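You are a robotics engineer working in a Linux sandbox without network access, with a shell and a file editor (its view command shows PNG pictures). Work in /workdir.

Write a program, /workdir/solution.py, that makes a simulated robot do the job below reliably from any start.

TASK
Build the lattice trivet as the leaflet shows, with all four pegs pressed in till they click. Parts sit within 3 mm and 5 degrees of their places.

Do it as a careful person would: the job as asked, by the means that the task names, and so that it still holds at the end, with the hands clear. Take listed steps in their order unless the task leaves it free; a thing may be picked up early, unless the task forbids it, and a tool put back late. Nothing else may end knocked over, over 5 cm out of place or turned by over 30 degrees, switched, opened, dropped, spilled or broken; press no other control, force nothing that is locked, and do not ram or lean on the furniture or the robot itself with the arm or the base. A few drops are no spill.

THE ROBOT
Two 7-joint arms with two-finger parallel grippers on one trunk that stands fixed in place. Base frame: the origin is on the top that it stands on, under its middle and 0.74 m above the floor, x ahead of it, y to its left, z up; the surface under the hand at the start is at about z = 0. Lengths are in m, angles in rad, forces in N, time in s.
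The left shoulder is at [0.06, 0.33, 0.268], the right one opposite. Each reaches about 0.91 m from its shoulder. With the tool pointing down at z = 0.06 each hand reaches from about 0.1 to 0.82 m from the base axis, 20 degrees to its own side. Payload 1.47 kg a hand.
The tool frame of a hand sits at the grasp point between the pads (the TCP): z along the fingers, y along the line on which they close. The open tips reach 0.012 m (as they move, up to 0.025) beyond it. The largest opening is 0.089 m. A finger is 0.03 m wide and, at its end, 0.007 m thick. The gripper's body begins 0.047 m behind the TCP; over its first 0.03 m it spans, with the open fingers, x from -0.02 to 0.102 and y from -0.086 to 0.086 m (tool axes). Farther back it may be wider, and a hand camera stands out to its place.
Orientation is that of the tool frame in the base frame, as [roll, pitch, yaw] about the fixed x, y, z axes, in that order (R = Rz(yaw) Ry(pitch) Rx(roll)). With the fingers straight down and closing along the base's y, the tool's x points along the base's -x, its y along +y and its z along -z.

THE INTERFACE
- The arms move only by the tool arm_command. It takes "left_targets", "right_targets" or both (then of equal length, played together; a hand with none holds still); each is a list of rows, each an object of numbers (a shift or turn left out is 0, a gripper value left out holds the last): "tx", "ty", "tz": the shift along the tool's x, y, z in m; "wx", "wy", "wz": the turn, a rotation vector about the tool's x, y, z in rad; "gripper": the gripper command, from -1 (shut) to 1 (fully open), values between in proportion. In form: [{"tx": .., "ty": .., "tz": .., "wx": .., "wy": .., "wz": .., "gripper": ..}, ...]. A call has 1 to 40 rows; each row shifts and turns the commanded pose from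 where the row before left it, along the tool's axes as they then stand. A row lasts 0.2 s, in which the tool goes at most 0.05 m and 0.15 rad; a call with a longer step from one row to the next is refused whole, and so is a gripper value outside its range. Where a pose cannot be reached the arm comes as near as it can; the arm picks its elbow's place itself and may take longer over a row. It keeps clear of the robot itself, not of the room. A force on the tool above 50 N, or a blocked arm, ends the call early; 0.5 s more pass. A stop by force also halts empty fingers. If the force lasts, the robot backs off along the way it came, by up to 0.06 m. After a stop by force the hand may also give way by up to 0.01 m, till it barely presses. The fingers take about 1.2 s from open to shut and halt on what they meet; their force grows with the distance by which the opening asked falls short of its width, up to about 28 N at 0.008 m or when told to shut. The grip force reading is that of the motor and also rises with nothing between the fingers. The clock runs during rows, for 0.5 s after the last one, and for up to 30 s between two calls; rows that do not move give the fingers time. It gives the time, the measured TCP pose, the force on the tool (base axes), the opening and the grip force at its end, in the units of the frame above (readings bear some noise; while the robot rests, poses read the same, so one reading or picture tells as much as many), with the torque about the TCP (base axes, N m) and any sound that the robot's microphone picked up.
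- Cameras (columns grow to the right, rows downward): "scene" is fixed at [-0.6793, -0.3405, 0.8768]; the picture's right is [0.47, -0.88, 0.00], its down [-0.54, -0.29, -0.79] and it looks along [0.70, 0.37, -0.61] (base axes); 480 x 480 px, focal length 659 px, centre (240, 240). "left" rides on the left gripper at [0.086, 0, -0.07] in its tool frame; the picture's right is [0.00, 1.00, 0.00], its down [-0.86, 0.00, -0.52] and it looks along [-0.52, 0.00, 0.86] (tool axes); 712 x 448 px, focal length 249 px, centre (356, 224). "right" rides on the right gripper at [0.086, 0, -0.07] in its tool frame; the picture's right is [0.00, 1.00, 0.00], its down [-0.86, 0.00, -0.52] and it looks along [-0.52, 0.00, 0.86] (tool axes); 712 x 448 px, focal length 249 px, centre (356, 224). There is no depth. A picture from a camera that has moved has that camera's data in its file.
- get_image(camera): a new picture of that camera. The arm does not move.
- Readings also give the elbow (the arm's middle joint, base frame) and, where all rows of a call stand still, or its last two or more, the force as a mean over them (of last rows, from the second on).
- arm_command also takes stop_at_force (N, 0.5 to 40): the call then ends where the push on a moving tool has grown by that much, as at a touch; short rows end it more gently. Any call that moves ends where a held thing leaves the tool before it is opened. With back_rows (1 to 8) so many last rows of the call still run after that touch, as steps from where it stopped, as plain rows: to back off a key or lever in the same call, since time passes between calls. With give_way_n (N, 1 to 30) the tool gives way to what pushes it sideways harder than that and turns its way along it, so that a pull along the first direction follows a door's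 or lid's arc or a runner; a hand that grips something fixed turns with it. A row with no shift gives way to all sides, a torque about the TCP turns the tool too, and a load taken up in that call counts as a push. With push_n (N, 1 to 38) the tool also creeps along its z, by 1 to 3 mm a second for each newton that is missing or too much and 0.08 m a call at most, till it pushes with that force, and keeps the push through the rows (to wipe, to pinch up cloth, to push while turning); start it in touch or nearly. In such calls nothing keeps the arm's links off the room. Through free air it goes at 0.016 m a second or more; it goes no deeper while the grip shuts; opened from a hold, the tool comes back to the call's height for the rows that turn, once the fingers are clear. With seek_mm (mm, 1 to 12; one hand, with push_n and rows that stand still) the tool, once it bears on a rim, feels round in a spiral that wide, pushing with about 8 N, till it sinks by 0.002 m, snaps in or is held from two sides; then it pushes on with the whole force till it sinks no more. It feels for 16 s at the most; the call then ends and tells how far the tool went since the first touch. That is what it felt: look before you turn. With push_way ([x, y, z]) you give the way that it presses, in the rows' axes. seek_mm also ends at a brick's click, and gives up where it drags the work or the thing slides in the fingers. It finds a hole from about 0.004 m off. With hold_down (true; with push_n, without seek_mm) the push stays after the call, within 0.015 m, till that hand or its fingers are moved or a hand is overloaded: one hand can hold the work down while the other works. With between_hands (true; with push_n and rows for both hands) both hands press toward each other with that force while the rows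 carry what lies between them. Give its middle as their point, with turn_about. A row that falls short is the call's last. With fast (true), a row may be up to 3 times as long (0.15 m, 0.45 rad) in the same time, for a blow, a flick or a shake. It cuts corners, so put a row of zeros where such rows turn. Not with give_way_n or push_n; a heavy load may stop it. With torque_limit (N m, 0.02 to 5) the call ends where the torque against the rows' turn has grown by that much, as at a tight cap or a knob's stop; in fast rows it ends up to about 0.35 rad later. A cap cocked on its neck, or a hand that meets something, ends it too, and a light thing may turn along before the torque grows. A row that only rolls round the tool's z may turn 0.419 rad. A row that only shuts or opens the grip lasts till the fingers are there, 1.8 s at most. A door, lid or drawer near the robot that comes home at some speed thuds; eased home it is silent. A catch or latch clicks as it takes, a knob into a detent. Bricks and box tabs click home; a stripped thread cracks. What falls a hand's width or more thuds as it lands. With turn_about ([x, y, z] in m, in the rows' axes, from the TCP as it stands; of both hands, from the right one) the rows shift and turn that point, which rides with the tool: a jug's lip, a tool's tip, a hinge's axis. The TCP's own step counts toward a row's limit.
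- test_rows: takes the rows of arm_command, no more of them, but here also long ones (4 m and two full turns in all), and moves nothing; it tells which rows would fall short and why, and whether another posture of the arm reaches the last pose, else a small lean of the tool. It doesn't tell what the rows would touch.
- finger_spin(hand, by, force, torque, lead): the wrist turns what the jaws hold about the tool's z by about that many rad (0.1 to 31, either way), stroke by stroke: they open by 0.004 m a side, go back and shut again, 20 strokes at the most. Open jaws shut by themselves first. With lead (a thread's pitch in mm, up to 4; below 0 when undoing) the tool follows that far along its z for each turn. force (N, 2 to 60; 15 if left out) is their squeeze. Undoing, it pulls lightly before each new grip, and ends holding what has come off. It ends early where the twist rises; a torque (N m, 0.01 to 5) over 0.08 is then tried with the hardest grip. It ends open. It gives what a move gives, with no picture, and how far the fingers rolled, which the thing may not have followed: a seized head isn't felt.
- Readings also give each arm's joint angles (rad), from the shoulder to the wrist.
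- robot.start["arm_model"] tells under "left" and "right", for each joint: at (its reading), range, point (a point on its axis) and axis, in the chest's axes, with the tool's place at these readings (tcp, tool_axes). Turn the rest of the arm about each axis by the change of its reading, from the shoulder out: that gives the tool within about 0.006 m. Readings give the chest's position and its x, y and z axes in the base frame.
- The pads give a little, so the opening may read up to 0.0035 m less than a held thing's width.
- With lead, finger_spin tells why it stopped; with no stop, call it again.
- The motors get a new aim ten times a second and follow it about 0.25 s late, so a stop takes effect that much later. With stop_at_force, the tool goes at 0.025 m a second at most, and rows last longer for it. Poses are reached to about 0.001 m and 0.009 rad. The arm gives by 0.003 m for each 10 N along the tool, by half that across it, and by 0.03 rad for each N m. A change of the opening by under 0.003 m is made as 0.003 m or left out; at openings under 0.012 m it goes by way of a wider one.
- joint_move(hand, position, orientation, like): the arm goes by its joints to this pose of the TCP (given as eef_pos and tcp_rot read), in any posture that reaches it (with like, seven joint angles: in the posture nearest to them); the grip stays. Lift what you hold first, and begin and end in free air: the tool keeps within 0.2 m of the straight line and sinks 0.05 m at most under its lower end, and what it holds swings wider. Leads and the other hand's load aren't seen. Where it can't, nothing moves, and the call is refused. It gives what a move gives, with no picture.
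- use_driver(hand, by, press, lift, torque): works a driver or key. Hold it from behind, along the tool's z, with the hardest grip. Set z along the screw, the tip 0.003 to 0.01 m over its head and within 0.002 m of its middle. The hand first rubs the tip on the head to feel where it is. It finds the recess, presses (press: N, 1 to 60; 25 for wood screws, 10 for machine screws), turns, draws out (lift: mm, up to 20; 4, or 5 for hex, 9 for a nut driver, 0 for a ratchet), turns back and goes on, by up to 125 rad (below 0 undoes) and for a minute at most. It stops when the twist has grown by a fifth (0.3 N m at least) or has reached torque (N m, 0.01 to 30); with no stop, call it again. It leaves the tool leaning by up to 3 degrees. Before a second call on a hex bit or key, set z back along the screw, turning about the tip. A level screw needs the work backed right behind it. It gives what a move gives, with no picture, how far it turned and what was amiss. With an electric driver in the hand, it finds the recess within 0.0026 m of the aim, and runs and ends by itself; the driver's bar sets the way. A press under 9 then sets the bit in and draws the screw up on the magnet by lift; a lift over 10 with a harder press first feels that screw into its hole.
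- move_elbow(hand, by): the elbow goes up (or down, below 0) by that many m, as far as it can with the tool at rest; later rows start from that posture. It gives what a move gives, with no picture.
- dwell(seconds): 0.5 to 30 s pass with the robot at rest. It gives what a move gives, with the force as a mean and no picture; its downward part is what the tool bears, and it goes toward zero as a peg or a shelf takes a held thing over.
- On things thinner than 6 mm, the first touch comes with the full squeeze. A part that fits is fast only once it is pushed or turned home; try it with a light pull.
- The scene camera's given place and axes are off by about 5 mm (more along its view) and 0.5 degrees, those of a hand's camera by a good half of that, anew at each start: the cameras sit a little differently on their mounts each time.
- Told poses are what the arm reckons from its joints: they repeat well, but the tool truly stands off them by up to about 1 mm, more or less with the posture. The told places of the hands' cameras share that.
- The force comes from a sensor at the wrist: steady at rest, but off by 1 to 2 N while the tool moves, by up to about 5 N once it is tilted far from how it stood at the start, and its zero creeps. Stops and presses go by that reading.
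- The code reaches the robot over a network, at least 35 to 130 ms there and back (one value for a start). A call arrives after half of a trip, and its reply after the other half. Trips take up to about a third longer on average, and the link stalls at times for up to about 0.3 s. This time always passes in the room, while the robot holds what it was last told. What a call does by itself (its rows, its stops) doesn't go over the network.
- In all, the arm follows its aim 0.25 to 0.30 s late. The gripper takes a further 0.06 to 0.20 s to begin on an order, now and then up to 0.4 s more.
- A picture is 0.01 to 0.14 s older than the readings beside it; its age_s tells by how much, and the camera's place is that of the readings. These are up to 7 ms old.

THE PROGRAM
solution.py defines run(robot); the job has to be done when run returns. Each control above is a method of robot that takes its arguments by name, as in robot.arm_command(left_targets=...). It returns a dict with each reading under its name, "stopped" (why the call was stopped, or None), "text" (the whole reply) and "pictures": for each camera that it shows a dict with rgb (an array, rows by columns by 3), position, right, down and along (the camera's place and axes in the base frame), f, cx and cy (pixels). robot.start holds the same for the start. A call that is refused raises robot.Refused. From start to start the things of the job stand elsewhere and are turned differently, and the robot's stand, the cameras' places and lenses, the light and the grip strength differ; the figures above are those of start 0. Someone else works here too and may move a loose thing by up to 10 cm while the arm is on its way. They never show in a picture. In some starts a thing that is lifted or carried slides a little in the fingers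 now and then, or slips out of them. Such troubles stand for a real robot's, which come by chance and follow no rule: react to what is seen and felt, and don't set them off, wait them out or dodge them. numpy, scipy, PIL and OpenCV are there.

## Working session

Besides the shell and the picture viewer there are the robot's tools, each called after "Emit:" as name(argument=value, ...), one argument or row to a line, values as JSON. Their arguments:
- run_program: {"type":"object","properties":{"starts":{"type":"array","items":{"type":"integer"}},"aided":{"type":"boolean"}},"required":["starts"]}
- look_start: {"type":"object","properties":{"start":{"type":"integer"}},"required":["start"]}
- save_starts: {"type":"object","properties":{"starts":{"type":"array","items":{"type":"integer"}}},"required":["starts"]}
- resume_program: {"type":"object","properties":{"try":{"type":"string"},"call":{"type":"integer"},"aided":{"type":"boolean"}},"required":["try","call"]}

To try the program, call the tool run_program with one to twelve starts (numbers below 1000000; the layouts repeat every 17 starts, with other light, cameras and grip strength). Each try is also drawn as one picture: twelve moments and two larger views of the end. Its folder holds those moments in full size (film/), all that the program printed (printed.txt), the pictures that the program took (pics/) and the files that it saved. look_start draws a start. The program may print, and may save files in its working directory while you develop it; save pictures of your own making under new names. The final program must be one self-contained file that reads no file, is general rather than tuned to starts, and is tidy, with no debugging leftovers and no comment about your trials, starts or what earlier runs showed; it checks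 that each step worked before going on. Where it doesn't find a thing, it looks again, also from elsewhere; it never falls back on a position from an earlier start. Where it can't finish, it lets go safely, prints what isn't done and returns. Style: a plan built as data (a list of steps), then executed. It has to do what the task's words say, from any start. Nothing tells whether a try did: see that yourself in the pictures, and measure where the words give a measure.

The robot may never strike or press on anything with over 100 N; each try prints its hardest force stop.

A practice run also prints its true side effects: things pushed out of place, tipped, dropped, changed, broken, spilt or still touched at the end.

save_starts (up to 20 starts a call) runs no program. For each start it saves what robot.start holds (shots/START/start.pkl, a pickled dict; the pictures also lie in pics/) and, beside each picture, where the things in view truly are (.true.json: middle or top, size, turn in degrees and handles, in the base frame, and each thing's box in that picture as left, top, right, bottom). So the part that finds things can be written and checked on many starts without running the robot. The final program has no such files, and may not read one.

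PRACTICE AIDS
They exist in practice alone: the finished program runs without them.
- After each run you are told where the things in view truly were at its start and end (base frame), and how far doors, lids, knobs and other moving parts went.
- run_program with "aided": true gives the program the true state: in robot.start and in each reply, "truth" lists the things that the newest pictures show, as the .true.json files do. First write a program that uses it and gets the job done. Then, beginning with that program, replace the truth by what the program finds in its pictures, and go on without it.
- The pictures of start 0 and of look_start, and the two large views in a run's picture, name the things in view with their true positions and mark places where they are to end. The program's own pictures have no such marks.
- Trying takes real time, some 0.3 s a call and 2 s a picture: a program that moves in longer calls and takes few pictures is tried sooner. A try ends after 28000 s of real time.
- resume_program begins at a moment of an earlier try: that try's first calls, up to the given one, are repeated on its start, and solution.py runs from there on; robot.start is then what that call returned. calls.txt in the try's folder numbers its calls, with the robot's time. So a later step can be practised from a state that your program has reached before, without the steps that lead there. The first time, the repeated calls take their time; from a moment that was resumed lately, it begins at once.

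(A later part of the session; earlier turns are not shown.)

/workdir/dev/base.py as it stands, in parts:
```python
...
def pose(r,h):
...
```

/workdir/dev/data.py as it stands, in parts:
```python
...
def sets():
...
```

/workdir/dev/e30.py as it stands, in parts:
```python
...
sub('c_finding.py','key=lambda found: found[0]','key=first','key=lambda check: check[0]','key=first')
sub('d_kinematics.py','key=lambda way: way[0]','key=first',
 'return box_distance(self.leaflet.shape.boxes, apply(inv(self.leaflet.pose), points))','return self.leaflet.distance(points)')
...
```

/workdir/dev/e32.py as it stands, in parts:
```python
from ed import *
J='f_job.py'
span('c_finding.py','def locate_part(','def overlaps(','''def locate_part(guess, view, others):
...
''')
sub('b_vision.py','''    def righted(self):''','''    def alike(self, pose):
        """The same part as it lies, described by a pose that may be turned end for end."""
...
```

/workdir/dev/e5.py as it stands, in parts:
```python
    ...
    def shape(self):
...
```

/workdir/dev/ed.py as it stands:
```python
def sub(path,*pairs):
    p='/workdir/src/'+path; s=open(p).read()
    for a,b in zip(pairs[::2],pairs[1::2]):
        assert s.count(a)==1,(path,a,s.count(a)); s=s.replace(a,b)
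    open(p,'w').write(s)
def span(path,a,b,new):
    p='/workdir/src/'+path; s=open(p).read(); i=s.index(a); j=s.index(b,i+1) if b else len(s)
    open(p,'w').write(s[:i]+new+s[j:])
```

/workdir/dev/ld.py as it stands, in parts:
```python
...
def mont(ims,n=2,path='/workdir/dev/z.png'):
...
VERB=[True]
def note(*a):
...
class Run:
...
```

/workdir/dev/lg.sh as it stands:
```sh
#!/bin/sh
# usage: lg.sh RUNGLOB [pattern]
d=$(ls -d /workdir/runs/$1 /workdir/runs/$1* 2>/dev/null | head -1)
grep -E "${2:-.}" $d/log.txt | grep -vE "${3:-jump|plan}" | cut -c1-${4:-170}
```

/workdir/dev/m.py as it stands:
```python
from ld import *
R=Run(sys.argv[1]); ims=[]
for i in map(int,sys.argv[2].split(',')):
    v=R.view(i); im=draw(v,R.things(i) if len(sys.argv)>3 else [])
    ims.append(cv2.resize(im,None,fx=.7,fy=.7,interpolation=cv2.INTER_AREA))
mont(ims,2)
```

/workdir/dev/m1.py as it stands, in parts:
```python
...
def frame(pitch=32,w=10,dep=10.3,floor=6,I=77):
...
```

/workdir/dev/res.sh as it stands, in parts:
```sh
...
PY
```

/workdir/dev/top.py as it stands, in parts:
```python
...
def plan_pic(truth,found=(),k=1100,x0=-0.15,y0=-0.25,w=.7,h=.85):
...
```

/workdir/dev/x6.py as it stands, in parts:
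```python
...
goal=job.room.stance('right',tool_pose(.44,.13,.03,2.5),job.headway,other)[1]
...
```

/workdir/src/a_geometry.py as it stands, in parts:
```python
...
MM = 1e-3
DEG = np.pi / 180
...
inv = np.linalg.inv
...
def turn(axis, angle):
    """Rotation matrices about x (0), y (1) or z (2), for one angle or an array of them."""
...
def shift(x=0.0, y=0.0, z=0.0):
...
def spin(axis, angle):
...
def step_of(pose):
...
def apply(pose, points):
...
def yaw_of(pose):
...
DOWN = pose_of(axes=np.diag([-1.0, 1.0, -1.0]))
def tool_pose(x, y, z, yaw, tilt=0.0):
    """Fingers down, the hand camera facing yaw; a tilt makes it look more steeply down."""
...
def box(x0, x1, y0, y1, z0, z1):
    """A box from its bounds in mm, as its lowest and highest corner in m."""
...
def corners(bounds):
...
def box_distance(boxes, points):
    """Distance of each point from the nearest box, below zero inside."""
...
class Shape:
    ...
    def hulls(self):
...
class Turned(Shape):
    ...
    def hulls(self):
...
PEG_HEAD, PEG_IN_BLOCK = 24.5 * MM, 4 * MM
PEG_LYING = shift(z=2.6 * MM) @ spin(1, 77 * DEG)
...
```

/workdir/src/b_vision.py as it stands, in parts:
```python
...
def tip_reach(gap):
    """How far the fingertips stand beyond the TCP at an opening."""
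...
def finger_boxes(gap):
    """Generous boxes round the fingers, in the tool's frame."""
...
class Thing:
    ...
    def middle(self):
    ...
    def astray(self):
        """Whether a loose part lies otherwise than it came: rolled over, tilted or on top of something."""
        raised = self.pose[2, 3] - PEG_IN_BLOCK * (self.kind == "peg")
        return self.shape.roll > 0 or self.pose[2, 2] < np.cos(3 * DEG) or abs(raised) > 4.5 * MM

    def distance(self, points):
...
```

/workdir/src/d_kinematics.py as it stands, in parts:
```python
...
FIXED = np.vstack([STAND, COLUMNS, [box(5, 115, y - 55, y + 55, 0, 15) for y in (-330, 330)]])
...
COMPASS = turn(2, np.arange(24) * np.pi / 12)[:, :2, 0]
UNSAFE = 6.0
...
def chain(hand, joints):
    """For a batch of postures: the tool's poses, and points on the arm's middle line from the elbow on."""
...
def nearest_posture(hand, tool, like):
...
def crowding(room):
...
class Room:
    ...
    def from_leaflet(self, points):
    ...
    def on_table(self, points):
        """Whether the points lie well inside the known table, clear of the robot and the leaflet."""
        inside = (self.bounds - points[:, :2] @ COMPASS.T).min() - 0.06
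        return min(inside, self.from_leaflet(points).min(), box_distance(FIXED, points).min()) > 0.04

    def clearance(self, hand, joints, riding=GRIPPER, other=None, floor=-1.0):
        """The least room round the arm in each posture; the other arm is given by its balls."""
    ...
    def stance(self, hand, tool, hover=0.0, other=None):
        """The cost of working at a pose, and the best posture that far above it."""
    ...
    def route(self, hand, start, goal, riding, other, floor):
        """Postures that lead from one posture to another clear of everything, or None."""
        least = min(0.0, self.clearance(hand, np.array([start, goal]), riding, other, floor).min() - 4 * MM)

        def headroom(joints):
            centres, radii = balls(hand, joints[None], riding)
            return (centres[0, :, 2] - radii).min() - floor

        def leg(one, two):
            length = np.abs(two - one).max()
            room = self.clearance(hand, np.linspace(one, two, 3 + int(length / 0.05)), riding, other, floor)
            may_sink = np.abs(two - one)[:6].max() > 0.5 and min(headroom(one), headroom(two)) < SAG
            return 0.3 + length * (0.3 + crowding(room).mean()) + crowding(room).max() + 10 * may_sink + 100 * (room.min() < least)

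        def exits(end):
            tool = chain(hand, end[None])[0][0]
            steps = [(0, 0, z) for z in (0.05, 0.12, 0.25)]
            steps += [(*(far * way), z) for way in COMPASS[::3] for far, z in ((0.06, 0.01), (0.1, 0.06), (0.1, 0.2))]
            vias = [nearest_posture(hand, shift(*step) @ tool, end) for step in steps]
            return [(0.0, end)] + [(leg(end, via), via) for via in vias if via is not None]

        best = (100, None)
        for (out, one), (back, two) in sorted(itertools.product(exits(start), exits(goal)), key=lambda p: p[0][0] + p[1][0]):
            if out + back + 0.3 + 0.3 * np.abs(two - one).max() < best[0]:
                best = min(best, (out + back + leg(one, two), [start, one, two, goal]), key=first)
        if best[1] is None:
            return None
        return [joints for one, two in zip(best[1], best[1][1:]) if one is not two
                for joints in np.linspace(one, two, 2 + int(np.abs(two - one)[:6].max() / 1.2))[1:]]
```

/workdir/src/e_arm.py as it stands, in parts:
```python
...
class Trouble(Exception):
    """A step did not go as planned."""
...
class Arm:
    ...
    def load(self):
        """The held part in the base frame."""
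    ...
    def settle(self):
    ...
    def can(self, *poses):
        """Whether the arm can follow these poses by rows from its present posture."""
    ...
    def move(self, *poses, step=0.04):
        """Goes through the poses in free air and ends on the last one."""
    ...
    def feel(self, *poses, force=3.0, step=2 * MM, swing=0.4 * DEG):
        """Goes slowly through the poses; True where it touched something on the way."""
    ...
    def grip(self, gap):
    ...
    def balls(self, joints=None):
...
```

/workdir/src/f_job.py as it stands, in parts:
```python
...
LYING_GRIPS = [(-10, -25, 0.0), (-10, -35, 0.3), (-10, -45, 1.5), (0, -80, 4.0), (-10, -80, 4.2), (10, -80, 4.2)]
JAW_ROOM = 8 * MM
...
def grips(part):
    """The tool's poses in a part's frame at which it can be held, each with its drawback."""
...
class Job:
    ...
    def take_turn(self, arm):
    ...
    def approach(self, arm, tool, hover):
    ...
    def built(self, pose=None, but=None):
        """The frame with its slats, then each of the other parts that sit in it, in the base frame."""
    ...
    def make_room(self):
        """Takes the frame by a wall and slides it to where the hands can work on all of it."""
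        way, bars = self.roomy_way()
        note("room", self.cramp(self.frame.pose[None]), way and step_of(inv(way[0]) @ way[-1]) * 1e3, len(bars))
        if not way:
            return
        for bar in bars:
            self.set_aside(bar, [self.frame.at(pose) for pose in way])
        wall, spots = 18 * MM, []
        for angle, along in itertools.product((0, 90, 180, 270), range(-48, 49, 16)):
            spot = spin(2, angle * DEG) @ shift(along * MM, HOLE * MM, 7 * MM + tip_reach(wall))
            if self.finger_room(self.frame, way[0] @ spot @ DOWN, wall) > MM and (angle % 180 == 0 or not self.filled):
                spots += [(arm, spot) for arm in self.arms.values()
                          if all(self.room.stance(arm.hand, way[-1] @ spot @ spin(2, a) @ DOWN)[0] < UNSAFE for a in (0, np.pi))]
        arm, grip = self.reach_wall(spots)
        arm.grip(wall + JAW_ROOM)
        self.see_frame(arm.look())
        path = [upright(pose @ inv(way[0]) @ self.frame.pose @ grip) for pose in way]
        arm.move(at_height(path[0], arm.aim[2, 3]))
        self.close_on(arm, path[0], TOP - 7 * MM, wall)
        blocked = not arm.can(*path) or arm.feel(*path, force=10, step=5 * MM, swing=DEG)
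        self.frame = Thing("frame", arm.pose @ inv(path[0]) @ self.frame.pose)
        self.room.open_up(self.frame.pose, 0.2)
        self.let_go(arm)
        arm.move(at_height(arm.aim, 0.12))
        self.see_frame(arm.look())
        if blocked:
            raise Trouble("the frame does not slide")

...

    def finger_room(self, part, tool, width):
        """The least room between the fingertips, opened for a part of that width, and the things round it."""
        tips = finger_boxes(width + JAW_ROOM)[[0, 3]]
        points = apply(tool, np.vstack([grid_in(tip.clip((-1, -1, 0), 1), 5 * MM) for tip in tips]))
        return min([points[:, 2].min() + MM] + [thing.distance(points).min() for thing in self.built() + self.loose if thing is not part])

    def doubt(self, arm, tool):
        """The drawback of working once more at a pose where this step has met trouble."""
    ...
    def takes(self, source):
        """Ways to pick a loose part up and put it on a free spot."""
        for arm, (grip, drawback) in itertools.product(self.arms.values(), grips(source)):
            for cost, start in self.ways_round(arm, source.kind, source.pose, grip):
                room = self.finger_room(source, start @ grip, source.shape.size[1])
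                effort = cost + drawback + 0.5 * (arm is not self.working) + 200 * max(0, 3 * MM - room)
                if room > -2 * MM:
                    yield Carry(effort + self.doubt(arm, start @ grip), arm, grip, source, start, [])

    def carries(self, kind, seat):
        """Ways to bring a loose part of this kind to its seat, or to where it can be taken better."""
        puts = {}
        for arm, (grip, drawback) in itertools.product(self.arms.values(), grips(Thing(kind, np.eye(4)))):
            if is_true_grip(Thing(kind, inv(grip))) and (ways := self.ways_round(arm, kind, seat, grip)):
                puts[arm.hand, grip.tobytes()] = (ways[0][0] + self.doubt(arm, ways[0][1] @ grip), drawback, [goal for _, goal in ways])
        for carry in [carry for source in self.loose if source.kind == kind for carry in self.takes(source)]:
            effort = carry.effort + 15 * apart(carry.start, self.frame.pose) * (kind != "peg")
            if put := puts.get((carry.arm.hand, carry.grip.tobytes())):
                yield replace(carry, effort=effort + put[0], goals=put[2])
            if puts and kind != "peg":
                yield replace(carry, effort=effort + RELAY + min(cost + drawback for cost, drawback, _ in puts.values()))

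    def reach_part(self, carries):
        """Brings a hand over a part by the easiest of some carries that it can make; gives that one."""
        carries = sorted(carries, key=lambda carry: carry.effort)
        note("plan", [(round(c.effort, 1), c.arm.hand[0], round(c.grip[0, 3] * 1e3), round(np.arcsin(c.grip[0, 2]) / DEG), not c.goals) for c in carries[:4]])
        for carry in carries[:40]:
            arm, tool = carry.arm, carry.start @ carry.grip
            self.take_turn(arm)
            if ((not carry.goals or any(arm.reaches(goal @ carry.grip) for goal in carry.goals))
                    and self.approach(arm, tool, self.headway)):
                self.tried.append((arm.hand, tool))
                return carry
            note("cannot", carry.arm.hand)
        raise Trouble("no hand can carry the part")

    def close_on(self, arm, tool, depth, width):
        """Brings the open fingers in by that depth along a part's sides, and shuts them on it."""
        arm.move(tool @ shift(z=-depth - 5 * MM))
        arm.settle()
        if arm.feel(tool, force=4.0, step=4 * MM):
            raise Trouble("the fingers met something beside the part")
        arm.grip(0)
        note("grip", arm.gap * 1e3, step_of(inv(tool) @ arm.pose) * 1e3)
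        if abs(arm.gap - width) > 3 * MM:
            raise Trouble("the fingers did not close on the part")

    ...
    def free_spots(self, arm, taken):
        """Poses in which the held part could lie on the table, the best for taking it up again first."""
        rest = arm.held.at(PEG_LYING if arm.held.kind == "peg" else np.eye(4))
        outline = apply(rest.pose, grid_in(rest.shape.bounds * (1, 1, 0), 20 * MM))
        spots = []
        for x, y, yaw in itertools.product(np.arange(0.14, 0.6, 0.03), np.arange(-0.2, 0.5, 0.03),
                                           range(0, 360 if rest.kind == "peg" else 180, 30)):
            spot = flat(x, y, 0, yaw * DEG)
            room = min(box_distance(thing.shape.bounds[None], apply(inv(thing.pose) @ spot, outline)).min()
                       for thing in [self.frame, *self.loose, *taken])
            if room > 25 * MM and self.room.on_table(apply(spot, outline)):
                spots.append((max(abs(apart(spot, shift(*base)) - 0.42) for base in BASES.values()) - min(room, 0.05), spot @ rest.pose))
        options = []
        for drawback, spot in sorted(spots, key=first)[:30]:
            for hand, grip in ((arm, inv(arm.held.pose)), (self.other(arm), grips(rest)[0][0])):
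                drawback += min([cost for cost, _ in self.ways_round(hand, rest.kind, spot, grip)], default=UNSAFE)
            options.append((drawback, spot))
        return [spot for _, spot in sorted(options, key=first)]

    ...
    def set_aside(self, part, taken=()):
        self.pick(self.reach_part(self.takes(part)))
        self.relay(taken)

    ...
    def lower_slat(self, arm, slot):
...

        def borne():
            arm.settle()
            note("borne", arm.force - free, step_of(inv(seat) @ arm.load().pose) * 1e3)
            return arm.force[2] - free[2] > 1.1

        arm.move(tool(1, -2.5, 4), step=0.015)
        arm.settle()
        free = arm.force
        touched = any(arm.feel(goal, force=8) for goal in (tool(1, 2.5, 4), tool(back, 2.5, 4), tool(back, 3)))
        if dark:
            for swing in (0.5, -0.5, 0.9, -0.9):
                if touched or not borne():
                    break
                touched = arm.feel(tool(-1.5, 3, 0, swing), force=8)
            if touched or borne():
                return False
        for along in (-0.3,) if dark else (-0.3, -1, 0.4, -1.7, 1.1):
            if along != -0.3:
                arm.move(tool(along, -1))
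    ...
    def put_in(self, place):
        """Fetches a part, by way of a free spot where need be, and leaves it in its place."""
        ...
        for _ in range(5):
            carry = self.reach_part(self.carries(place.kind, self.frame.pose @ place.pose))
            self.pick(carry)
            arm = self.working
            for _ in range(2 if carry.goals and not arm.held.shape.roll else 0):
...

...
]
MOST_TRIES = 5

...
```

```bash
cd /workdir/dev && grep -nE "hunt|see peg|plan|TROUBLE|CHAOS|grip|put away|held|STEP" ../runs/032_start26/log.txt | awk -F'[][|]' '$2>=120 && $2<=175' | cut -c1-190 | head -50; python - <<'E'
from ld import *
p=Thing('peg',PEG_LYING)
for (g,d),L in zip(grips(p),LYING_GRIPS):
    t=p.pose@g; tip=tip_reach(.023)
    print(L, apply(t,np.array([[x,0,tip] for x in (-.015,0,.015)]))[:,[0,2]].ravel()*1e3, np.arccos(-t[2,2])/DEG)
print(apply(p.pose,np.array([[0,0,z] for z in (0,.02,.0245,.03)]))*1e3, apply(p.pose,np.vstack(p.shape.hulls()))[:,2].min())
E
```

```text
436:[120|779] held (0.92, 52) [ 0.11  0.11 -0.05 -1.54 -0.16 -0.  ] 14.8 T[-0. -0.  0.] tilt 1
438:[120|781] CHAOS peg 0.2511 6.072 [270.79 -27.18  63.89]
439:[120|783] TROUBLE chaos
440:[120|783] STEP recover3
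477:[132|823] hunt peg 0.969 0 [202.96   4.07   6.74] 74.86 T[ 1.  1. -0.] tilt 77
491:[135|832] hunt peg 0.9578 0 [202.76   4.5    7.51] 76.55 T[ 1.  1. -0.] tilt 77
493:[135|832] STEP clear up4
494:[135|832] plan [(2.6, 'l', -22, 45, True), (3.3, 'r', -22, 45, True), (5.6, 'l', -23, 80, True), (5.6, 'l', -21, 80, True)]
496:[136|838] see peg 0.6697 [ -0.06   0.12   0.93 -10.92  -1.98  -0.01] 4.292
497:[136|842] TROUBLE the fingers met something beside the part
498:[136|842] STEP recover4
536:[148|883] hunt peg 0.9231 0 [202.5    5.1    7.13] 75.01 T[1. 0. 0.] tilt 77
550:[151|892] hunt peg 0.8878 0 [202.91   4.96   6.8 ] 78.01 T[ 1.  0. -0.] tilt 77
552:[151|892] STEP clear up5
553:[151|892] plan [(1.1, 'r', -18, 25, True), (1.3, 'r', -21, 35, True), (1.3, 'l', -18, 25, True), (2.3, 'r', -22, 45, True)]
557:[152|900] see peg 0.8316 [-0.1   0.17  0.2  -9.63 -0.39  0.  ] 3.82
558:[152|908] TROUBLE the fingers met something beside the part
559:[152|908] STEP recover5
597:[164|949] hunt peg 0.9636 0 [202.97   4.14   6.88] 74.83 T[ 1.  1. -1.] tilt 77
611:[167|958] hunt peg 0.9425 0 [202.71   4.43   7.  ] 77 T[ 1.  1. -0.] tilt 77
613:[167|958] STEP clear up6
614:[167|958] plan [(0.3, 'l', -18, 25, True), (2.1, 'l', -21, 35, True), (2.4, 'r', -22, 45, True), (2.6, 'r', -18, 25, True)]
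618:[168|966] see peg 0.8125 [ 0.26  0.55  0.94 -1.19  6.51  0.  ] 3.587
619:[168|971] grip 14.4 [ 0.18 -0.13 -0.43 -0.01 -1.1   2.45]
620:[169|974] held (0.83, 60) [-0.22 -0.1   0.17 -1.51 -0.29 -0.  ] 14.4 T[-0. -0. -2.] tilt 77
624:[170|981] held (0.33, 60) [-0.23  0.09  0.18 -0.71 -0.6  -0.  ] 14.4 T[ 1. -0. -2.] tilt 2
626:[170|984] put away [ 0.74  0.22  1.93 -1.61 -1.19  1.24] [-0.9 -0.8  1.4]
627:[170|991] STEP start peg 1
628:[170|991] plan [(0.5, 'r', 0, 0, False), (0.5, 'r', 0, 0, False), (0.5, 'r', 0, 0, False), (0.6, 'r', 0, 0, False)]
634:[171|1002] see peg 1 [-1.47  0.93 -0.01 -0.   -0.    0.  ] 5.231
635:[171|1007] grip 14.8 [ 0.22  0.14 -0.09 -3.59 -2.    0.03]
636:[172|1010] held (0.88, 51) [ 0.15  0.09  0.05 -1.56  0.39  0.  ] 14.8 T[ 1.  0. -1.] tilt 1
639:[173|1016] held (0.88, 52) [ 0.02 -0.03 -0.21 -1.14 -1.47 -0.01] 14.8 T[ 1.  0. -2.] tilt 1
641:[174|1019] held (0.9, 52) [ 0.12 -0.   -0.18 -1.04 -1.31 -0.01] 14.8 T[ 0.  0. -2.] tilt 1
649:[175|1034] STEP start peg 2
650:[175|1034] plan [(0.0, 'r', 0, 0, False), (0.0, 'r', 0, 0, False), (0.0, 'r', 0, 0, False), (0.0, 'r', 0, 0, False)]
(-10, -25, 0.0) [24.28  2.08 15.04 13.9   5.81 25.72] 51.99999999999999
(-10, -35, 0.3) [25.32  2.25 14.17 12.28  3.02 22.32] 42.00000000000001
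(-10, -45, 1.5) [26.32  2.59 13.59 10.53  0.87 18.48] 32.000000000000014
(0, -80, 4.0) [39.03  5.51 24.05  4.72  9.07  3.94] 3.0000000000000444
(-10, -80, 4.2) [29.04  4.99 14.06  4.2  -0.92  3.42] 3.0000000000000444
(10, -80, 4.2) [49.02  6.03 34.04  5.25 19.06  4.46] 3.0000000000000444
[[ 0.    0.    2.6 ]
 [19.49  0.    7.1 ]
 [23.87  0.    8.11]
 [29.23  0.    9.35]] -0.00030619140549048877
```

```bash
cd /workdir/dev && python - <<'E'
from ed import *
sub('d_kinematics.py',
'''        """Whether the points lie well inside the known table, clear of the robot and the leaflet."""
        inside = (self.bounds - points[:, :2] @ COMPASS.T).min() - 0.06
        return min(inside, self.from_leaflet(points).min(), box_distance(FIXED, points).min()) > 0.04
''','''        """Whether the points lie within the span of what stands on the table, clear of the robot and the leaflet."""
        inside = self.bounds - points[:, :2] @ COMPASS.T
        room = inside.min(), self.from_leaflet(points).min(), box_distance(FIXED, points).min()
        return inside[:, ::6].min() > 0.11 and min(room) > 0.04
''',
'''        def leg(one, two):''','''        def leg(one, two, grace=0.0):''',
'''            return 0.3 + length * (0.3 + crowding(room).mean()) + crowding(room).max() + 10 * may_sink + 100 * (room.min() < least)

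        def exits(end):''','''            risk = 10 * may_sink + 30 * (room.min() < least) + 70 * (room.min() < least - grace)
            return 0.3 + length * (0.3 + crowding(room).mean()) + crowding(room).max() + risk

        def exits(end, grace=0.0):''',
'''(leg(end, via), via)''','''(leg(end, via, grace), via)''',
'''itertools.product(exits(start), exits(goal))''','''itertools.product(exits(start, 15 * MM), exits(goal))''')
sub('b_vision.py',
'''        raised = self.pose[2, 3] - PEG_IN_BLOCK * (self.kind == "peg")
        return self.shape.roll > 0 or self.pose[2, 2] < np.cos(3 * DEG) or abs(raised) > 4.5 * MM
''','''        height, play = (PEG_IN_BLOCK, 2.3 * MM) if self.kind == "peg" else (0, 4.5 * MM)
        return self.shape.roll > 0 or self.pose[2, 2] < np.cos(3 * DEG) or abs(self.pose[2, 3] - height) > play
''')
sub('f_job.py',
'''np.arange(-0.2, 0.5, 0.03)''','''np.arange(-0.26, 0.55, 0.03)''',
'''        if arm.feel(tool, force=4.0, step=4 * MM):
''','''        free = arm.force
        if arm.feel(tool, force=4.0, step=4 * MM):
            note("met", step_of(inv(tool) @ arm.pose) * 1e3, free, arm.force, arm.text[:300])
''')
E
python x6.py | sed -n 8p | cut -c1-200; sh res.sh 032_start26 "clear up4" None "start peg 1"
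```

```text
[ 0.91  0.6  -0.03  1.67  0.03  0.88  1.51] None
032_start26 832
```

```bash
cd /workdir/dev && cat >> x6.py <<'E'
print()
for z in (.05,.12,.25):
    j=nearest_posture('right',shift(z=z)@a.pose,a.joints)
    print(z, job.room.clearance('right',np.linspace(a.joints,j,30),a.riding,other,fl).min()*1e3)
    for z2 in (0,.05,.12,.25):
        g=nearest_posture('right',shift(z=z2)@chain('right',goal[None])[0][0],goal)
        print('   ',z2, np.round(job.room.clearance('right',np.linspace(j,g,12),a.riding,other,fl)*1e3))
E
python x6.py | tail -15
```

```text
0.05 -7.077392384281715
    0 [ -6.  -7. -39. -36. -25.  27.  84.  83.  95. 143. 125.  42.]
    0.05 [ -6.  -7. -41. -37. -28.  23.  80.  73.  93. 143. 144.  84.]
    0.12 [ -6.  -7. -43. -37. -32.  19.  76.  60.  75. 122. 172. 116.]
    0.25 [ -6. -10. -49. -43. -13.  36.  74.  56.  73. 120. 178. 128.]
0.12 -13.655941230532733
    0 [  8.  -7. -22. -31.   2.  49.  85.  85. 115. 160. 122.  42.]
    0.05 [  8.  -6. -25. -32.   0.  45.  85.  79. 103. 152. 141.  84.]
    0.12 [  8.  -5. -24. -23.   2.  44.  86.  75.  93. 136. 169. 116.]
    0.25 [  8.  -6. -28. -27.  11.  64.  97.  88. 104. 141. 180. 128.]
0.25 -4.264010968551162
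    0 [  1. -15.  -3.  25.  67.  97.  81.  90. 126. 170. 118.  42.]
    0.05 [  1. -17.  -5.  23.  63.  96.  88.  91. 119. 164. 137.  84.]
    0.12 [  1. -21.  -7.  26.  60.  96. 102.  99. 117. 153. 165. 116.]
    0.25 [  1. -20. -13.  16.  58.  97. 122. 132. 142. 167. 171. 128.]
```

```bash
cd /workdir/dev && python - <<'E'
from ed import *
sub('d_kinematics.py',
'''        def leg(one, two, grace=0.0):''','''        def leg(one, two):''',
'''            risk = 10 * may_sink + 30 * (room.min() < least) + 70 * (room.min() < least - grace)
''','''            risk = 10 * may_sink + 100 * (room.min() < least)
''','''def exits(end, grace=0.0):''','''def exits(end):''',
'''(leg(end, via, grace), via)''','''(leg(end, via), via)''',
'''itertools.product(exits(start, 15 * MM), exits(goal))''','''itertools.product(exits(start), exits(goal))''')
E
sh res.sh 032_start26 "clear up4" None "start peg 1"
```

```text
032_start26 832
```

Emit:
resume_program(
  try="032_start26",
  call=832,
  aided=true,
)

```text
start 26: the program ran to its end; ended at 1436 s after 148 calls; force stops 0; side effects: none; picture: runs/033_start26/film.png
truly, at the start (base frame, m): trivet frame middle [0.263, 0.107, 0.013], turned -127.0 degrees; dark slat middle [0.339, 0.242, 0.01], turned -30.0 degrees; pale slat middle [0.183, -0.014, 0.01], turned -38.0 degrees; dark slat middle [0.485, 0.179, 0.01], turned -39.0 degrees; pale slat middle [0.146, -0.037, 0.01], turned -47.0 degrees; dark slat middle [0.464, 0.256, 0.01], turned -48.0 degrees; pale slat middle [0.121, -0.102, 0.01], turned -44.0 degrees; dark slat middle [0.449, 0.355, 0.01], turned -48.0 degrees; pale slat middle [0.093, -0.125, 0.01], turned -43.0 degrees; keeper bar middle [0.583, 0.341, 0.005], turned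 -23.0 degrees; keeper bar middle [-0.01, -0.097, 0.005], turned -44.0 degrees; black peg middle [0.391, -0.015, 0.019], turned -137.0 degrees; black peg middle [0.354, -0.049, 0.019], turned -137.0 degrees; black peg middle [0.317, -0.083, 0.019], turned -137.0 degrees; black peg middle [0.281, -0.117, 0.019], turned -137.0 degrees; lattice trivet leaflet middle [0.552, -0.087, 0.133], turned -140.0 degrees
truly, at the end (base frame, m): 
clear up: the part is not where it was
clear up: no hand can carry the part
clear up: no hand can carry the part
clear up: no hand can carry the part
clear up: no hand can carry the part
Not done: clear up, start peg 1, start peg 2, start peg 3, start peg 4, press in peg 1, press in peg 2, press in peg 3, press in peg 4, check the trivet, stand back
real 360 views 43 MB 361 cpu 137
```

```bash
cd /workdir/dev && sh lg.sh 033 'hunt|see|met|TROUBLE|plan|jump' 'xxx' 150 | head -30; python m.py 033 0,10,11,12 x
```

```text
[0|834] plan [(2.6, 'l', -22, 45, True), (3.3, 'r', -22, 45, True), (5.6, 'l', -23, 80, True), (5.6, 'l', -21, 80, True)]
[0|836] jump left [0.21 0.   0.08] [ 0.77  0.25  0.19  2.21  0.28  1.17 -2.71] 0.06624
[1|840] see peg 0.2476 [ 2.47  1.09 10.88 22.73  1.84 -0.  ] 4.149
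[1|840] TROUBLE the part is not where it was
[1|844] jump left [0.4  0.42 0.36] [-0.24 -0.68 -0.06  2.35  0.06  1.17 -0.3 ] 0.005098
[2|847] jump left [0.4  0.31 0.36] [ 0.07 -0.73  0.    2.38 -0.02  1.18  0.08] 0.005829
[3|850] jump left [0.32 0.12 0.36] [ 0.68 -0.75  0.02  2.39 -0.04  1.19  0.19] 0.01073
[4|853] jump left [0.29 0.46 0.36] [-0.49 -0.7  -0.02  2.26 -0.01  1.58 -1.2 ] 0.005067
[4|854] jump right [ 0.33 -0.13  0.36] [ 0.61 -0.65  0.1   2.3  -0.11  1.29  0.72] 0.01541
[5|857] jump right [ 0.33 -0.02  0.36] [ 0.83 -0.36  0.12  2.07 -0.18  1.27  0.98] 0.0112
[6|860] jump right [ 0.21 -0.04  0.36] [ 1.07 -0.51  0.02  2.14  0.01  1.51  0.04] 0.01201
[7|863] jump right [0.26 0.11 0.18] [ 1.17  0.1  -0.03  2.07  0.    0.98  1.39] 0.0784
[8|866] jump right [0.26 0.11 0.18] [ 1.14  0.1  -0.    2.07  0.    0.98  0.  ] 0.136
[9|869] jump right [0.26 0.11 0.18] [ 1.1   0.1   0.03  2.07 -0.    0.98 -1.39] 0.0456
[10|872] jump right [0.2  0.   0.18] [ 1.16 -0.3   0.01  2.49  0.    0.95  1.39] 0.00333
[11|875] jump right [0.2  0.   0.18] [ 1.17 -0.3   0.    2.49  0.    0.95  0.  ] 0.007
[12|878] jump right [0.2  0.   0.18] [ 1.18 -0.3  -0.01  2.49 -0.    0.95 -1.39] 0.004429
[13|880] hunt peg 0.8217 0 [290.68 -59.94  15.32] 176 
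[13|881] jump right [ 0.29 -0.06  0.1 ] [ 0.85 -0.16  0.02  2.63  0.    0.68  1.39] 0.06832
[14|884] jump right [ 0.29 -0.06  0.1 ] [ 0.86 -0.16 -0.    2.63  0.    0.68  0.  ] 0.02312
[15|887] jump right [ 0.29 -0.06  0.1 ] [ 0.88 -0.16 -0.02  2.63 -0.    0.68 -1.39] 0.02232
[16|889] hunt peg 0.9277 0 [291.38 -60.87  15.16] 179.8 
[16|889] plan []
[16|889] TROUBLE no hand can carry the part
[16|893] jump right [ 0.33 -0.13  0.36] [ 0.61 -0.65  0.1   2.3  -0.11  1.29  0.72] 0.01741
[17|896] jump right [ 0.33 -0.02  0.36] [ 0.83 -0.36  0.12  2.07 -0.18  1.27  0.98] 0.007201
[18|899] jump right [ 0.21 -0.04  0.36] [ 1.07 -0.51  0.02  2.14  0.01  1.51  0.04] 0.008006
[19|902] jump right [ 0.32 -0.26  0.36] [ 0.29 -0.7  -0.02  2.26 -0.01  1.58 -1.2 ] 0.007938
[19|903] jump left [0.4  0.42 0.36] [-0.24 -0.68 -0.06  2.35  0.06  1.17 -0.3 ] 0.008103
[20|906] jump left [0.4  0.31 0.36] [ 0.07 -0.73  0.    2.38 -0.02  1.18  0.08] 0.004796
```

View /workdir/dev/z.png

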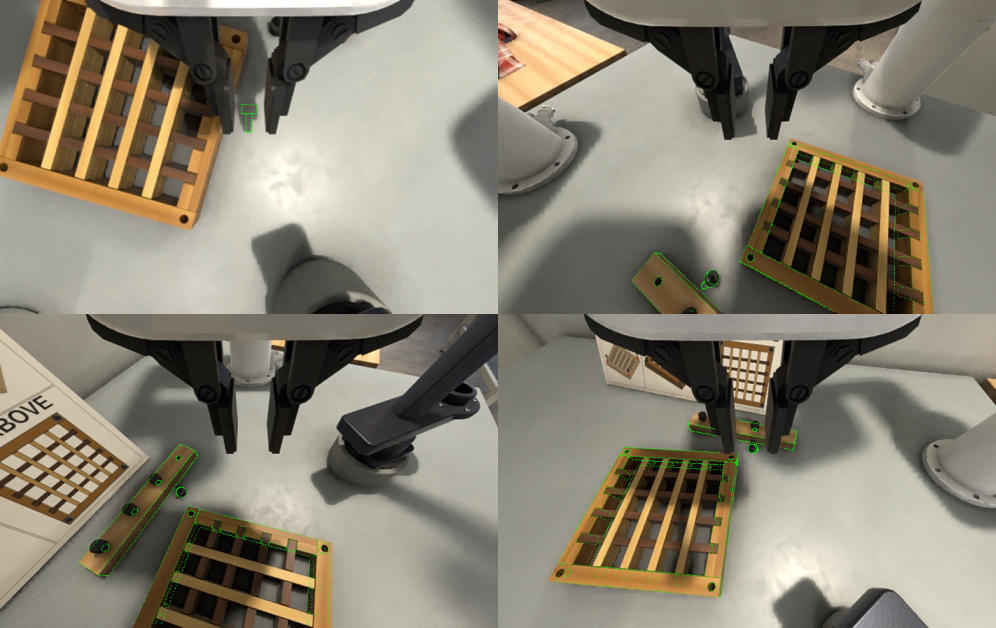

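```bash
cd /workdir/dev && python - <<'E'
from ed import *
sub('f_job.py',
'''    def finger_room(self, part, tool, width):
        """The least room between the fingertips, opened for a part of that width, and the things round it."""
        tips = finger_boxes(width + JAW_ROOM)[[0, 3]]
''','''    def finger_room(self, part, tool, gap):
        """The least room between the fingertips at that opening and the things round a part."""
        tips = finger_boxes(gap)[[0, 3]]
''',
'''way[0] @ spot @ DOWN, wall) > MM''','''way[0] @ spot @ DOWN, wall + JAW_ROOM) > MM''',
'''start @ grip, source.shape.size[1])
''','''start @ grip, source.shape.size[1] + JAW_ROOM)
''',
'''    def reach_part(self, carries):
        """Brings a hand over a part by the easiest of some carries that it can make; gives that one."""
        carries = sorted(carries, key=lambda carry: carry.effort)
''','''    def sweeps(self, part):
        """Ways to push a part into the open with the shut fingertips, as the effort and the tool's first and last pose."""
        outline, core = (apply(part.pose, points) for points in (np.vstack(part.shape.hulls()), part.shape.balls(np.eye(4))[:, :3]))
        others = [thing for thing in self.built() + self.loose if thing is not part]
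        height = part.top - 7 * MM if part.pose[2, 2] < -0.7 else max(0, outline[:, 2].min()) + 3 * MM

        def room(points):
            return np.min([thing.distance(points) for thing in others], axis=0)

        for bearing in yaw_of(part.pose) + np.arange(0, 360, 15 if part.kind == "peg" else 90) * DEG:
            way = turn(2, bearing)[:, 0]
            behind_part = part.middle + way * ((outline - part.middle) @ way).min()
            for far, (angle, half) in itertools.product((0.04, 0.07, 0.1), ((0, 21 * MM), (np.pi / 2, 13 * MM))):
                start = tool_pose(*(behind_part - half * way)[:2], height + tip_reach(0), bearing + angle)
                moves = np.linspace(0, far, 11)[:, None] * way
                finger_room = min(self.finger_room(part, shift(*move) @ start, 0) for move in moves[::2])
                if (min(room(outline + move).min() for move in moves) > min(room(outline).min() - MM, 3 * MM)
                        and finger_room > -MM and self.room.on_table(outline + moves[-1])):
                    effort = 100 * max(0, 0.045 - room(core + moves[-1]).max()) + 300 * max(0, 4 * MM - finger_room)
                    yield effort + 5 * far + angle / 2, start, shift(*moves[-1]) @ start

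    def sweep(self, part):
        """Pushes a part out of a place where the fingers cannot take it. It then has to be looked for."""
        options = []
        for effort, *ends in sorted(self.sweeps(part), key=first)[:12]:
            for arm, angle in itertools.product(self.arms.values(), (0, np.pi)):
                path = [end @ spin(2, angle) for end in ends]
                cost = max(self.room.stance(arm.hand, end, self.headway)[0] for end in path) + self.doubt(arm, path[0])
                options += [(effort + cost, arm, path)] * int(cost < UNSAFE)
        for effort, arm, (start, end) in sorted(options, key=first)[:12]:
            self.take_turn(arm)
            if self.approach(arm, start, self.headway) and arm.can(start, end):
                self.tried.append((arm.hand, start))
                self.loose.remove(part)
                arm.grip(0)
                arm.move(shift(z=self.headway - 8 * MM - apply(start, np.array([0, 0, tip_reach(0)]))[2]) @ start)
                arm.settle()
                met = arm.feel(start, end, force=5, step=4 * MM)
                note("sweep", effort, met, start[:3, 3] * 1e3, end[:3, 3] * 1e3, arm.pose[:3, 3] * 1e3, arm.force)
                raise Trouble("the part had to be pushed free")

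    def reach_part(self, carries, sources):
        """Brings a hand over one of some parts by the easiest carry that it can make; gives that carry."""
        carries = sorted(carries, key=lambda carry: carry.effort)
''',
'''            note("cannot", carry.arm.hand)
''','''            note("cannot", carry.arm.hand)
        for part in sources:
            if part.astray or part.kind != "peg" and not any(self.takes(part)):
                self.sweep(part)
''',
'''self.reach_part(self.takes(part))''','''self.reach_part(self.takes(part), [part])''',
'''    def carries(self, kind, seat):
        """Ways to bring a loose part of this kind to its seat, or to where it can be taken better."""''',
'''    def carries(self, kind, sources, seat):
        """Ways to bring one of some loose parts of a kind to its seat, or to where it can be taken better."""''',
'''[carry for source in self.loose if source.kind == kind for carry in self.takes(source)]''','''itertools.chain(*map(self.takes, sources))''',
'''            carry = self.reach_part(self.carries(place.kind, self.frame.pose @ place.pose))
''','''            sources = [part for part in self.loose if part.kind == place.kind]
            carry = self.reach_part(self.carries(place.kind, sources, self.frame.pose @ place.pose), sources)
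''',
'MOST_TRIES = 5','MOST_TRIES = 8')
E
cat > x7.py <<'E'
from top import *
VERB[0]=True
for run,st in (('033_start26','recover2'),('032_start26','recover8'),('032_start17',None)):
    R=Run(run); S=pickle.load(open(R.dir+'/states.pkl','rb')); st=st or [k for k in S if k.startswith('recover')][-1]
    job=R.job(st); p=[t for t in job.loose if t.astray][0]
    t=time.time(); o=sorted(job.sweeps(p),key=first); print(run,st,p.middle*1e3,np.arccos(p.pose[2,2])/DEG,len(o),time.time()-t, len(list(job.takes(p))))
    for e,a,b in o[:3]: print('  ',round(e,2),a[:3,3]*1e3,b[:3,3]*1e3)
    k=2000; x0,y0=p.middle[:2]-.11; w=h=.22
    P=lambda q:np.c_[(y0+h-q[:,1])*k,(x0+w-q[:,0])*k].astype(np.int32)
    im=plan_pic([],[job.frame]+job.loose,k=k,x0=x0,y0=y0,w=w,h=h)
    for e,a,b in o[:1]:
        for T in (a,b): cv2.polylines(im,[cv2.convexHull(P(apply(T,corners(box(-15,15,-7,7,0,24)))))],True,(255,0,0),1)
    ims=globals().setdefault('ims',[]); ims.append(im[:439,:439])
mont(ims,3)
E
python x7.py
```

```text
033_start26 recover2 [291.38 -60.87  15.16] 179.83839380512416 42 5.372412443161011 0
   0.35 [319.98 -62.1   47.28] [280.02 -60.39  47.28]
   0.49 [319.32 -54.65  47.28] [250.99 -69.86  47.28]
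   0.5 [319.98 -62.1   47.28] [250.05 -59.11  47.28]
032_start26 recover8 [281.29 -30.74   8.97] 91.41073368746079 10 4.47575831413269 0
   0.79 [313.63 -28.57  28.14] [243.79 -33.25  28.14]
   0.95 [313.63 -28.57  28.14] [213.86 -35.26  28.14]
   1.1 [313.63 -28.57  28.14] [273.72 -31.25  28.14]
032_start17 recover13 [434.51 127.82   8.26] 91.38465981751402 16 5.205335378646851 0
   0.7 [409.81 103.92  27.44] [460.12 152.59  27.44]
   0.85 [409.81 103.92  27.44] [481.69 173.45  27.44]
   1.48 [415.56 109.48  27.44] [465.87 158.15  27.44]
```

View /workdir/dev/z.png

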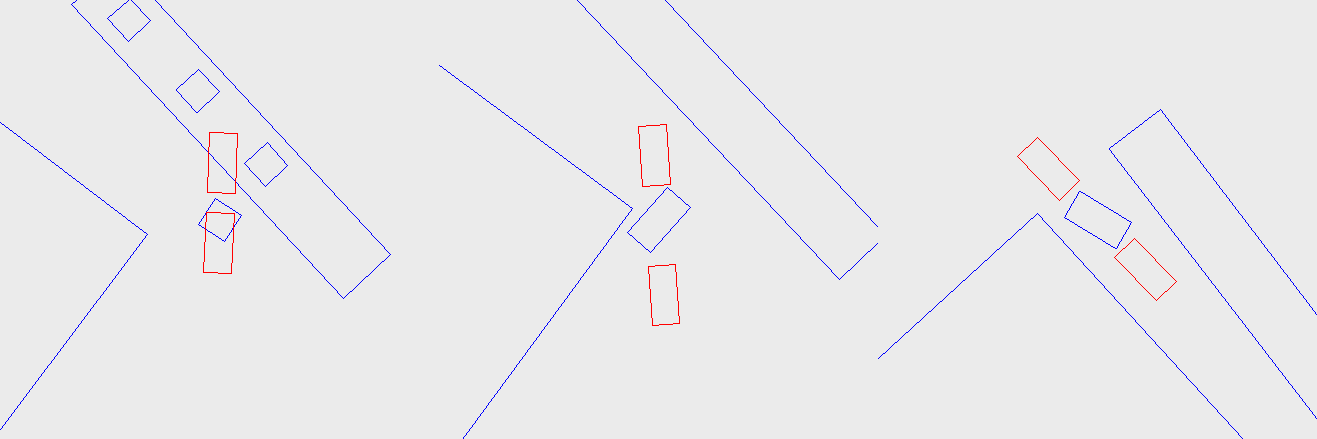

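```bash
cd /workdir/dev && python - <<'E'
from ed import *
sub('f_job.py','effort + 5 * far + angle / 2, start','effort + 5 * far + 0.6 * (angle == 0), start')
E
sh res.sh 032_start26 "clear up4" "dict(peg=.6)"
```

```text
032_start26 832
```

Emit:
resume_program(
  try="032_start26",
  call=832,
  aided=true,
)

```text
start 26: the program ran to its end; ended at 4030 s after 1465 calls; force stops 0; side effects: none; picture: runs/034_start26/film.png
truly, at the start (base frame, m): trivet frame middle [0.263, 0.107, 0.013], turned -127.0 degrees; dark slat middle [0.339, 0.242, 0.01], turned -30.0 degrees; pale slat middle [0.183, -0.014, 0.01], turned -38.0 degrees; dark slat middle [0.485, 0.179, 0.01], turned -39.0 degrees; pale slat middle [0.146, -0.037, 0.01], turned -47.0 degrees; dark slat middle [0.464, 0.256, 0.01], turned -48.0 degrees; pale slat middle [0.121, -0.102, 0.01], turned -44.0 degrees; dark slat middle [0.449, 0.355, 0.01], turned -48.0 degrees; pale slat middle [0.093, -0.125, 0.01], turned -43.0 degrees; keeper bar middle [0.583, 0.341, 0.005], turned -23.0 degrees; keeper bar middle [-0.01, -0.097, 0.005], turned -44.0 degrees; black peg middle [0.391, -0.015, 0.019], turned -137.0 degrees; black peg middle [0.354, -0.049, 0.019], turned -137.0 degrees; black peg middle [0.317, -0.083, 0.019], turned -137.0 degrees; black peg middle [0.281, -0.117, 0.019], turned -137.0 degrees; lattice trivet leaflet middle [0.552, -0.087, 0.133], turned -140.0 degrees
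truly, at the end (base frame, m): trivet frame middle [0.265, 0.108, 0.013], turned -127.0 degrees; dark slat middle [0.227, 0.137, 0.016], turned -127.0 degrees; pale slat middle [0.294, 0.146, 0.016], turned 143.0 degrees; dark slat middle [0.253, 0.118, 0.016], turned -127.0 degrees; pale slat middle [0.275, 0.121, 0.016], turned 143.0 degrees; dark slat middle [0.278, 0.099, 0.016], turned -127.0 degrees; pale slat middle [0.256, 0.096, 0.016], turned -37.0 degrees; dark slat middle [0.303, 0.079, 0.016], turned 53.0 degrees; pale slat middle [0.236, 0.07, 0.016], turned -37.0 degrees; keeper bar middle [0.197, 0.16, 0.021], turned 53.0 degrees; keeper bar middle [0.333, 0.055, 0.021], turned -127.0 degrees; black peg middle [0.285, 0.135, 0.015], turned -59.0 degrees; black peg middle [0.355, -0.052, 0.019], turned -136.0 degrees; black peg middle [0.32, -0.086, 0.019], turned -136.0 degrees; black peg middle [0.276, 0.017, 0.015], turned -80.0 degrees; lattice trivet leaflet middle [0.553, -0.092, 0.133], turned -139.0 degrees
clear up: the part is not where it was
clear up: the part had to be pushed free
clear up: the fingers met something beside the part
clear up: the fingers met something beside the part
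start peg 1: chaos
start peg 1: chaos
clear up: no hand can carry the part
clear up: no hand can carry the part
clear up: no hand can carry the part
clear up: no hand can carry the part
clear up: no hand can carry the part
clear up: no hand can carry the part
clear up: no hand can carry the part
clear up: no hand can carry the part
Not done: clear up, start peg 1, start peg 2, start peg 3, start peg 4, press in peg 1, press in peg 2, press in peg 3, press in peg 4, check the trivet, stand back
real 3458 views 405 MB 502 cpu 1062
```

```bash
cd /workdir/dev && sh lg.sh 034 'hunt|see peg|met|TROUBLE|plan|sweep|CHAOS|STEP [cs]' 'xxx' 230 | head -60
```

```text
[0|834] STEP clear up0
[0|834] plan [(2.6, 'l', -22, 45, True), (3.3, 'r', -22, 45, True), (5.6, 'l', -23, 80, True), (5.6, 'l', -21, 80, True)]
[1|840] see peg 0.2736 [ 2.48  1.02 10.89 22.16  1.46  0.  ] 4.143
[1|840] TROUBLE the part is not where it was
[13|880] hunt peg 0.8605 0 [290.58 -59.49  15.05] 172.7 
[16|889] hunt peg 0.9463 0 [291.38 -60.82  15.03] 179.6 
[16|889] STEP clear up1
[16|889] plan []
[16|900] sweep 0.7789 False [310.44 -52.76  47.18] [218.34 -91.71  47.18] [218.1 -92.   46.9] [-0.8 -0.3  0.6]
[16|900] TROUBLE the part had to be pushed free
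[28|941] hunt peg 0.6949 0 [269.46 -73.42   8.63] 86.5 T[ 2. -1.  0.] tilt 85
[31|950] hunt peg 0.7443 0 [269.97 -73.59   7.82] 84.01 T[ 1. -0. -0.] tilt 85
[31|950] STEP clear up2
[31|950] plan [(5.3, 'r', -23, 80, True), (5.7, 'l', -23, 80, True)]
[32|956] see peg 0.8485 [-0.21  0.15  0.03 -4.22  0.03 -0.  ] 6.466
[32|960] met [-0.57  0.26 -4.11  0.07  3.01  1.17] [-0.4 -1.2  0.4] [-0.7 -1.6  1.4] time: 1378.7
[32|960] TROUBLE the fingers met something beside the part
[44|1001] hunt peg 0.9012 0 [270.27 -74.18   8.44] 88.34 T[ 1.  0. -0.] tilt 85
[47|1011] hunt peg 0.8849 0 [269.92 -74.5    8.68] 86.21 T[2. 0. 0.] tilt 85
[47|1011] STEP clear up3
[47|1011] plan [(1.6, 'l', -21, 35, True), (1.8, 'r', -21, 35, True), (2.5, 'l', -22, 45, True), (2.8, 'r', -22, 45, True)]
[48|1019] see peg 0.7755 [ 0.03  0.65  1.19  4.11 -6.07 -0.  ] 7.737
[48|1023] met [ 0.28  0.29 -1.81 -4.19  0.29  2.48] [-0.6 -0.2 -0.7] [-0.9  0.3  0. ] time: 1502.7
[48|1023] TROUBLE the fingers met something beside the part
[60|1064] hunt peg 0.9099 0 [270.46 -73.26   8.63] 84.13 T[ 2. -0. -1.] tilt 85
[63|1073] hunt peg 0.8221 0 [270.42 -73.43   7.81] 81.99 T[ 1. -0. -1.] tilt 85
[63|1073] STEP clear up4
[63|1073] plan [(1.1, 'r', -21, 35, True), (2.1, 'r', -22, 45, True), (3.3, 'l', -21, 35, True), (4.3, 'l', -22, 45, True)]
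[64|1081] see peg 0.7872 [-0.25  1.01 -0.1   4.02  2.37  0.  ] 5.954
[66|1101] STEP start peg 1
[66|1101] plan [(0.0, 'r', 0, 0, False), (0.0, 'r', 0, 0, False), (0.0, 'r', 0, 0, False), (0.1, 'r', 0, 0, False)]
[67|1109] see peg 0.88 [ 1.69  2.4   0.02 -0.02 -0.   -0.  ] 3.643
[68|1119] CHAOS peg 0.4201 -19.79 [268.11  27.01  64.21]
[68|1121] TROUBLE chaos
[80|1161] hunt peg 0.3618 0 [270.16  17.52  14.48] 5.875 T[5. 3. 1.] tilt 17
[95|1210] hunt peg 0.3355 0 [280.81  23.89  30.82] 150.7 T[ 0. -1. 18.] tilt 17
[98|1219] hunt peg 0.3493 0 [434.55 -79.69  12.46] 51.32 T[40. 23. 61.] tilt 0
[101|1228] hunt peg -0.106 0 [ 40.27 -11.66  -3.04] 35.09 T[177.  62. 146.] tilt 17
[105|1243] hunt peg 0.1319 0 [ 64.96 -16.08  19.48] 125.3 T[  66. -184.  -86.] tilt 17
[108|1252] hunt peg -0.02485 0 [353.96 166.85   8.89] 119.9 T[ 22. 248. -58.] tilt 0
[111|1261] hunt peg 0.4766 0 [108.95 332.62   9.97] 56.23 T[  61. -337.  100.] tilt 17
[114|1271] hunt peg 0.3606 0 [103.25 328.29  11.02] 58.72 T[ 109. -411.  195.] tilt 0
[118|1290] hunt peg 0.01355 0 [737.39 301.08  12.32] 53.61 T[-215.  310. -281.] tilt 0
[120|1298] hunt peg 0.1905 0 [222.6  572.32  12.13] 36.26 T[ 342. -438.  259.] tilt 0
[120|1300] STEP clear up5
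[120|1300] STEP start peg 1
[120|1300] plan [(0.0, 'r', 0, 0, False), (0.0, 'r', 0, 0, False), (0.1, 'r', 0, 0, False), (0.1, 'r', 0, 0, False)]
[121|1308] see peg 1 [ 0.53  0.04  0.   -0.01 -0.   -0.  ] 3.977
[122|1318] CHAOS peg 0.6199 28.25 [310.11 129.83  65.23]
[122|1320] TROUBLE chaos
[134|1360] hunt peg 0.4705 0 [283.93 139.23  12.01] 160.4 T[ 2.  3. -4.] tilt 180
[137|1369] hunt peg 0.2328 0 [281.86 142.62  14.94] 38.44 T[6. 4. 4.] tilt 180
[152|1418] hunt peg 0.3318 0 [283.66 136.79  25.63] 174.1 T[ 0. -2. 11.] tilt 180
[155|1427] hunt peg 0.2784 0 [277.22  16.86  32.12] 138.6 T[10. -0. 14.] tilt 17
[158|1436] hunt peg -0.2547 0 [349.01 176.89  16.22] 141.7 T[-54.  30.  44.] tilt 180
[161|1446] hunt peg -0.2364 0 [-15.75  40.29  35.84] 34.41 T[249. -57. 145.] tilt 17
[164|1455] hunt peg 0.3069 0 [282.87 134.07  17.48] 163.7 T[2. 2. 2.] tilt 180
[168|1470] hunt peg 0.1416 0 [691.23 305.44   9.43] 111.4 T[ 164.  124. -446.] tilt 0
[172|1485] hunt peg 0.5851 0 [  82.15 -294.36    5.6 ] 44.34 T[209. -84. 223.] tilt 0
[175|1494] hunt peg 0.6305 0 [  81.91 -292.66    9.84] 56.02 T[ 154. -124.  245.] tilt 0
```

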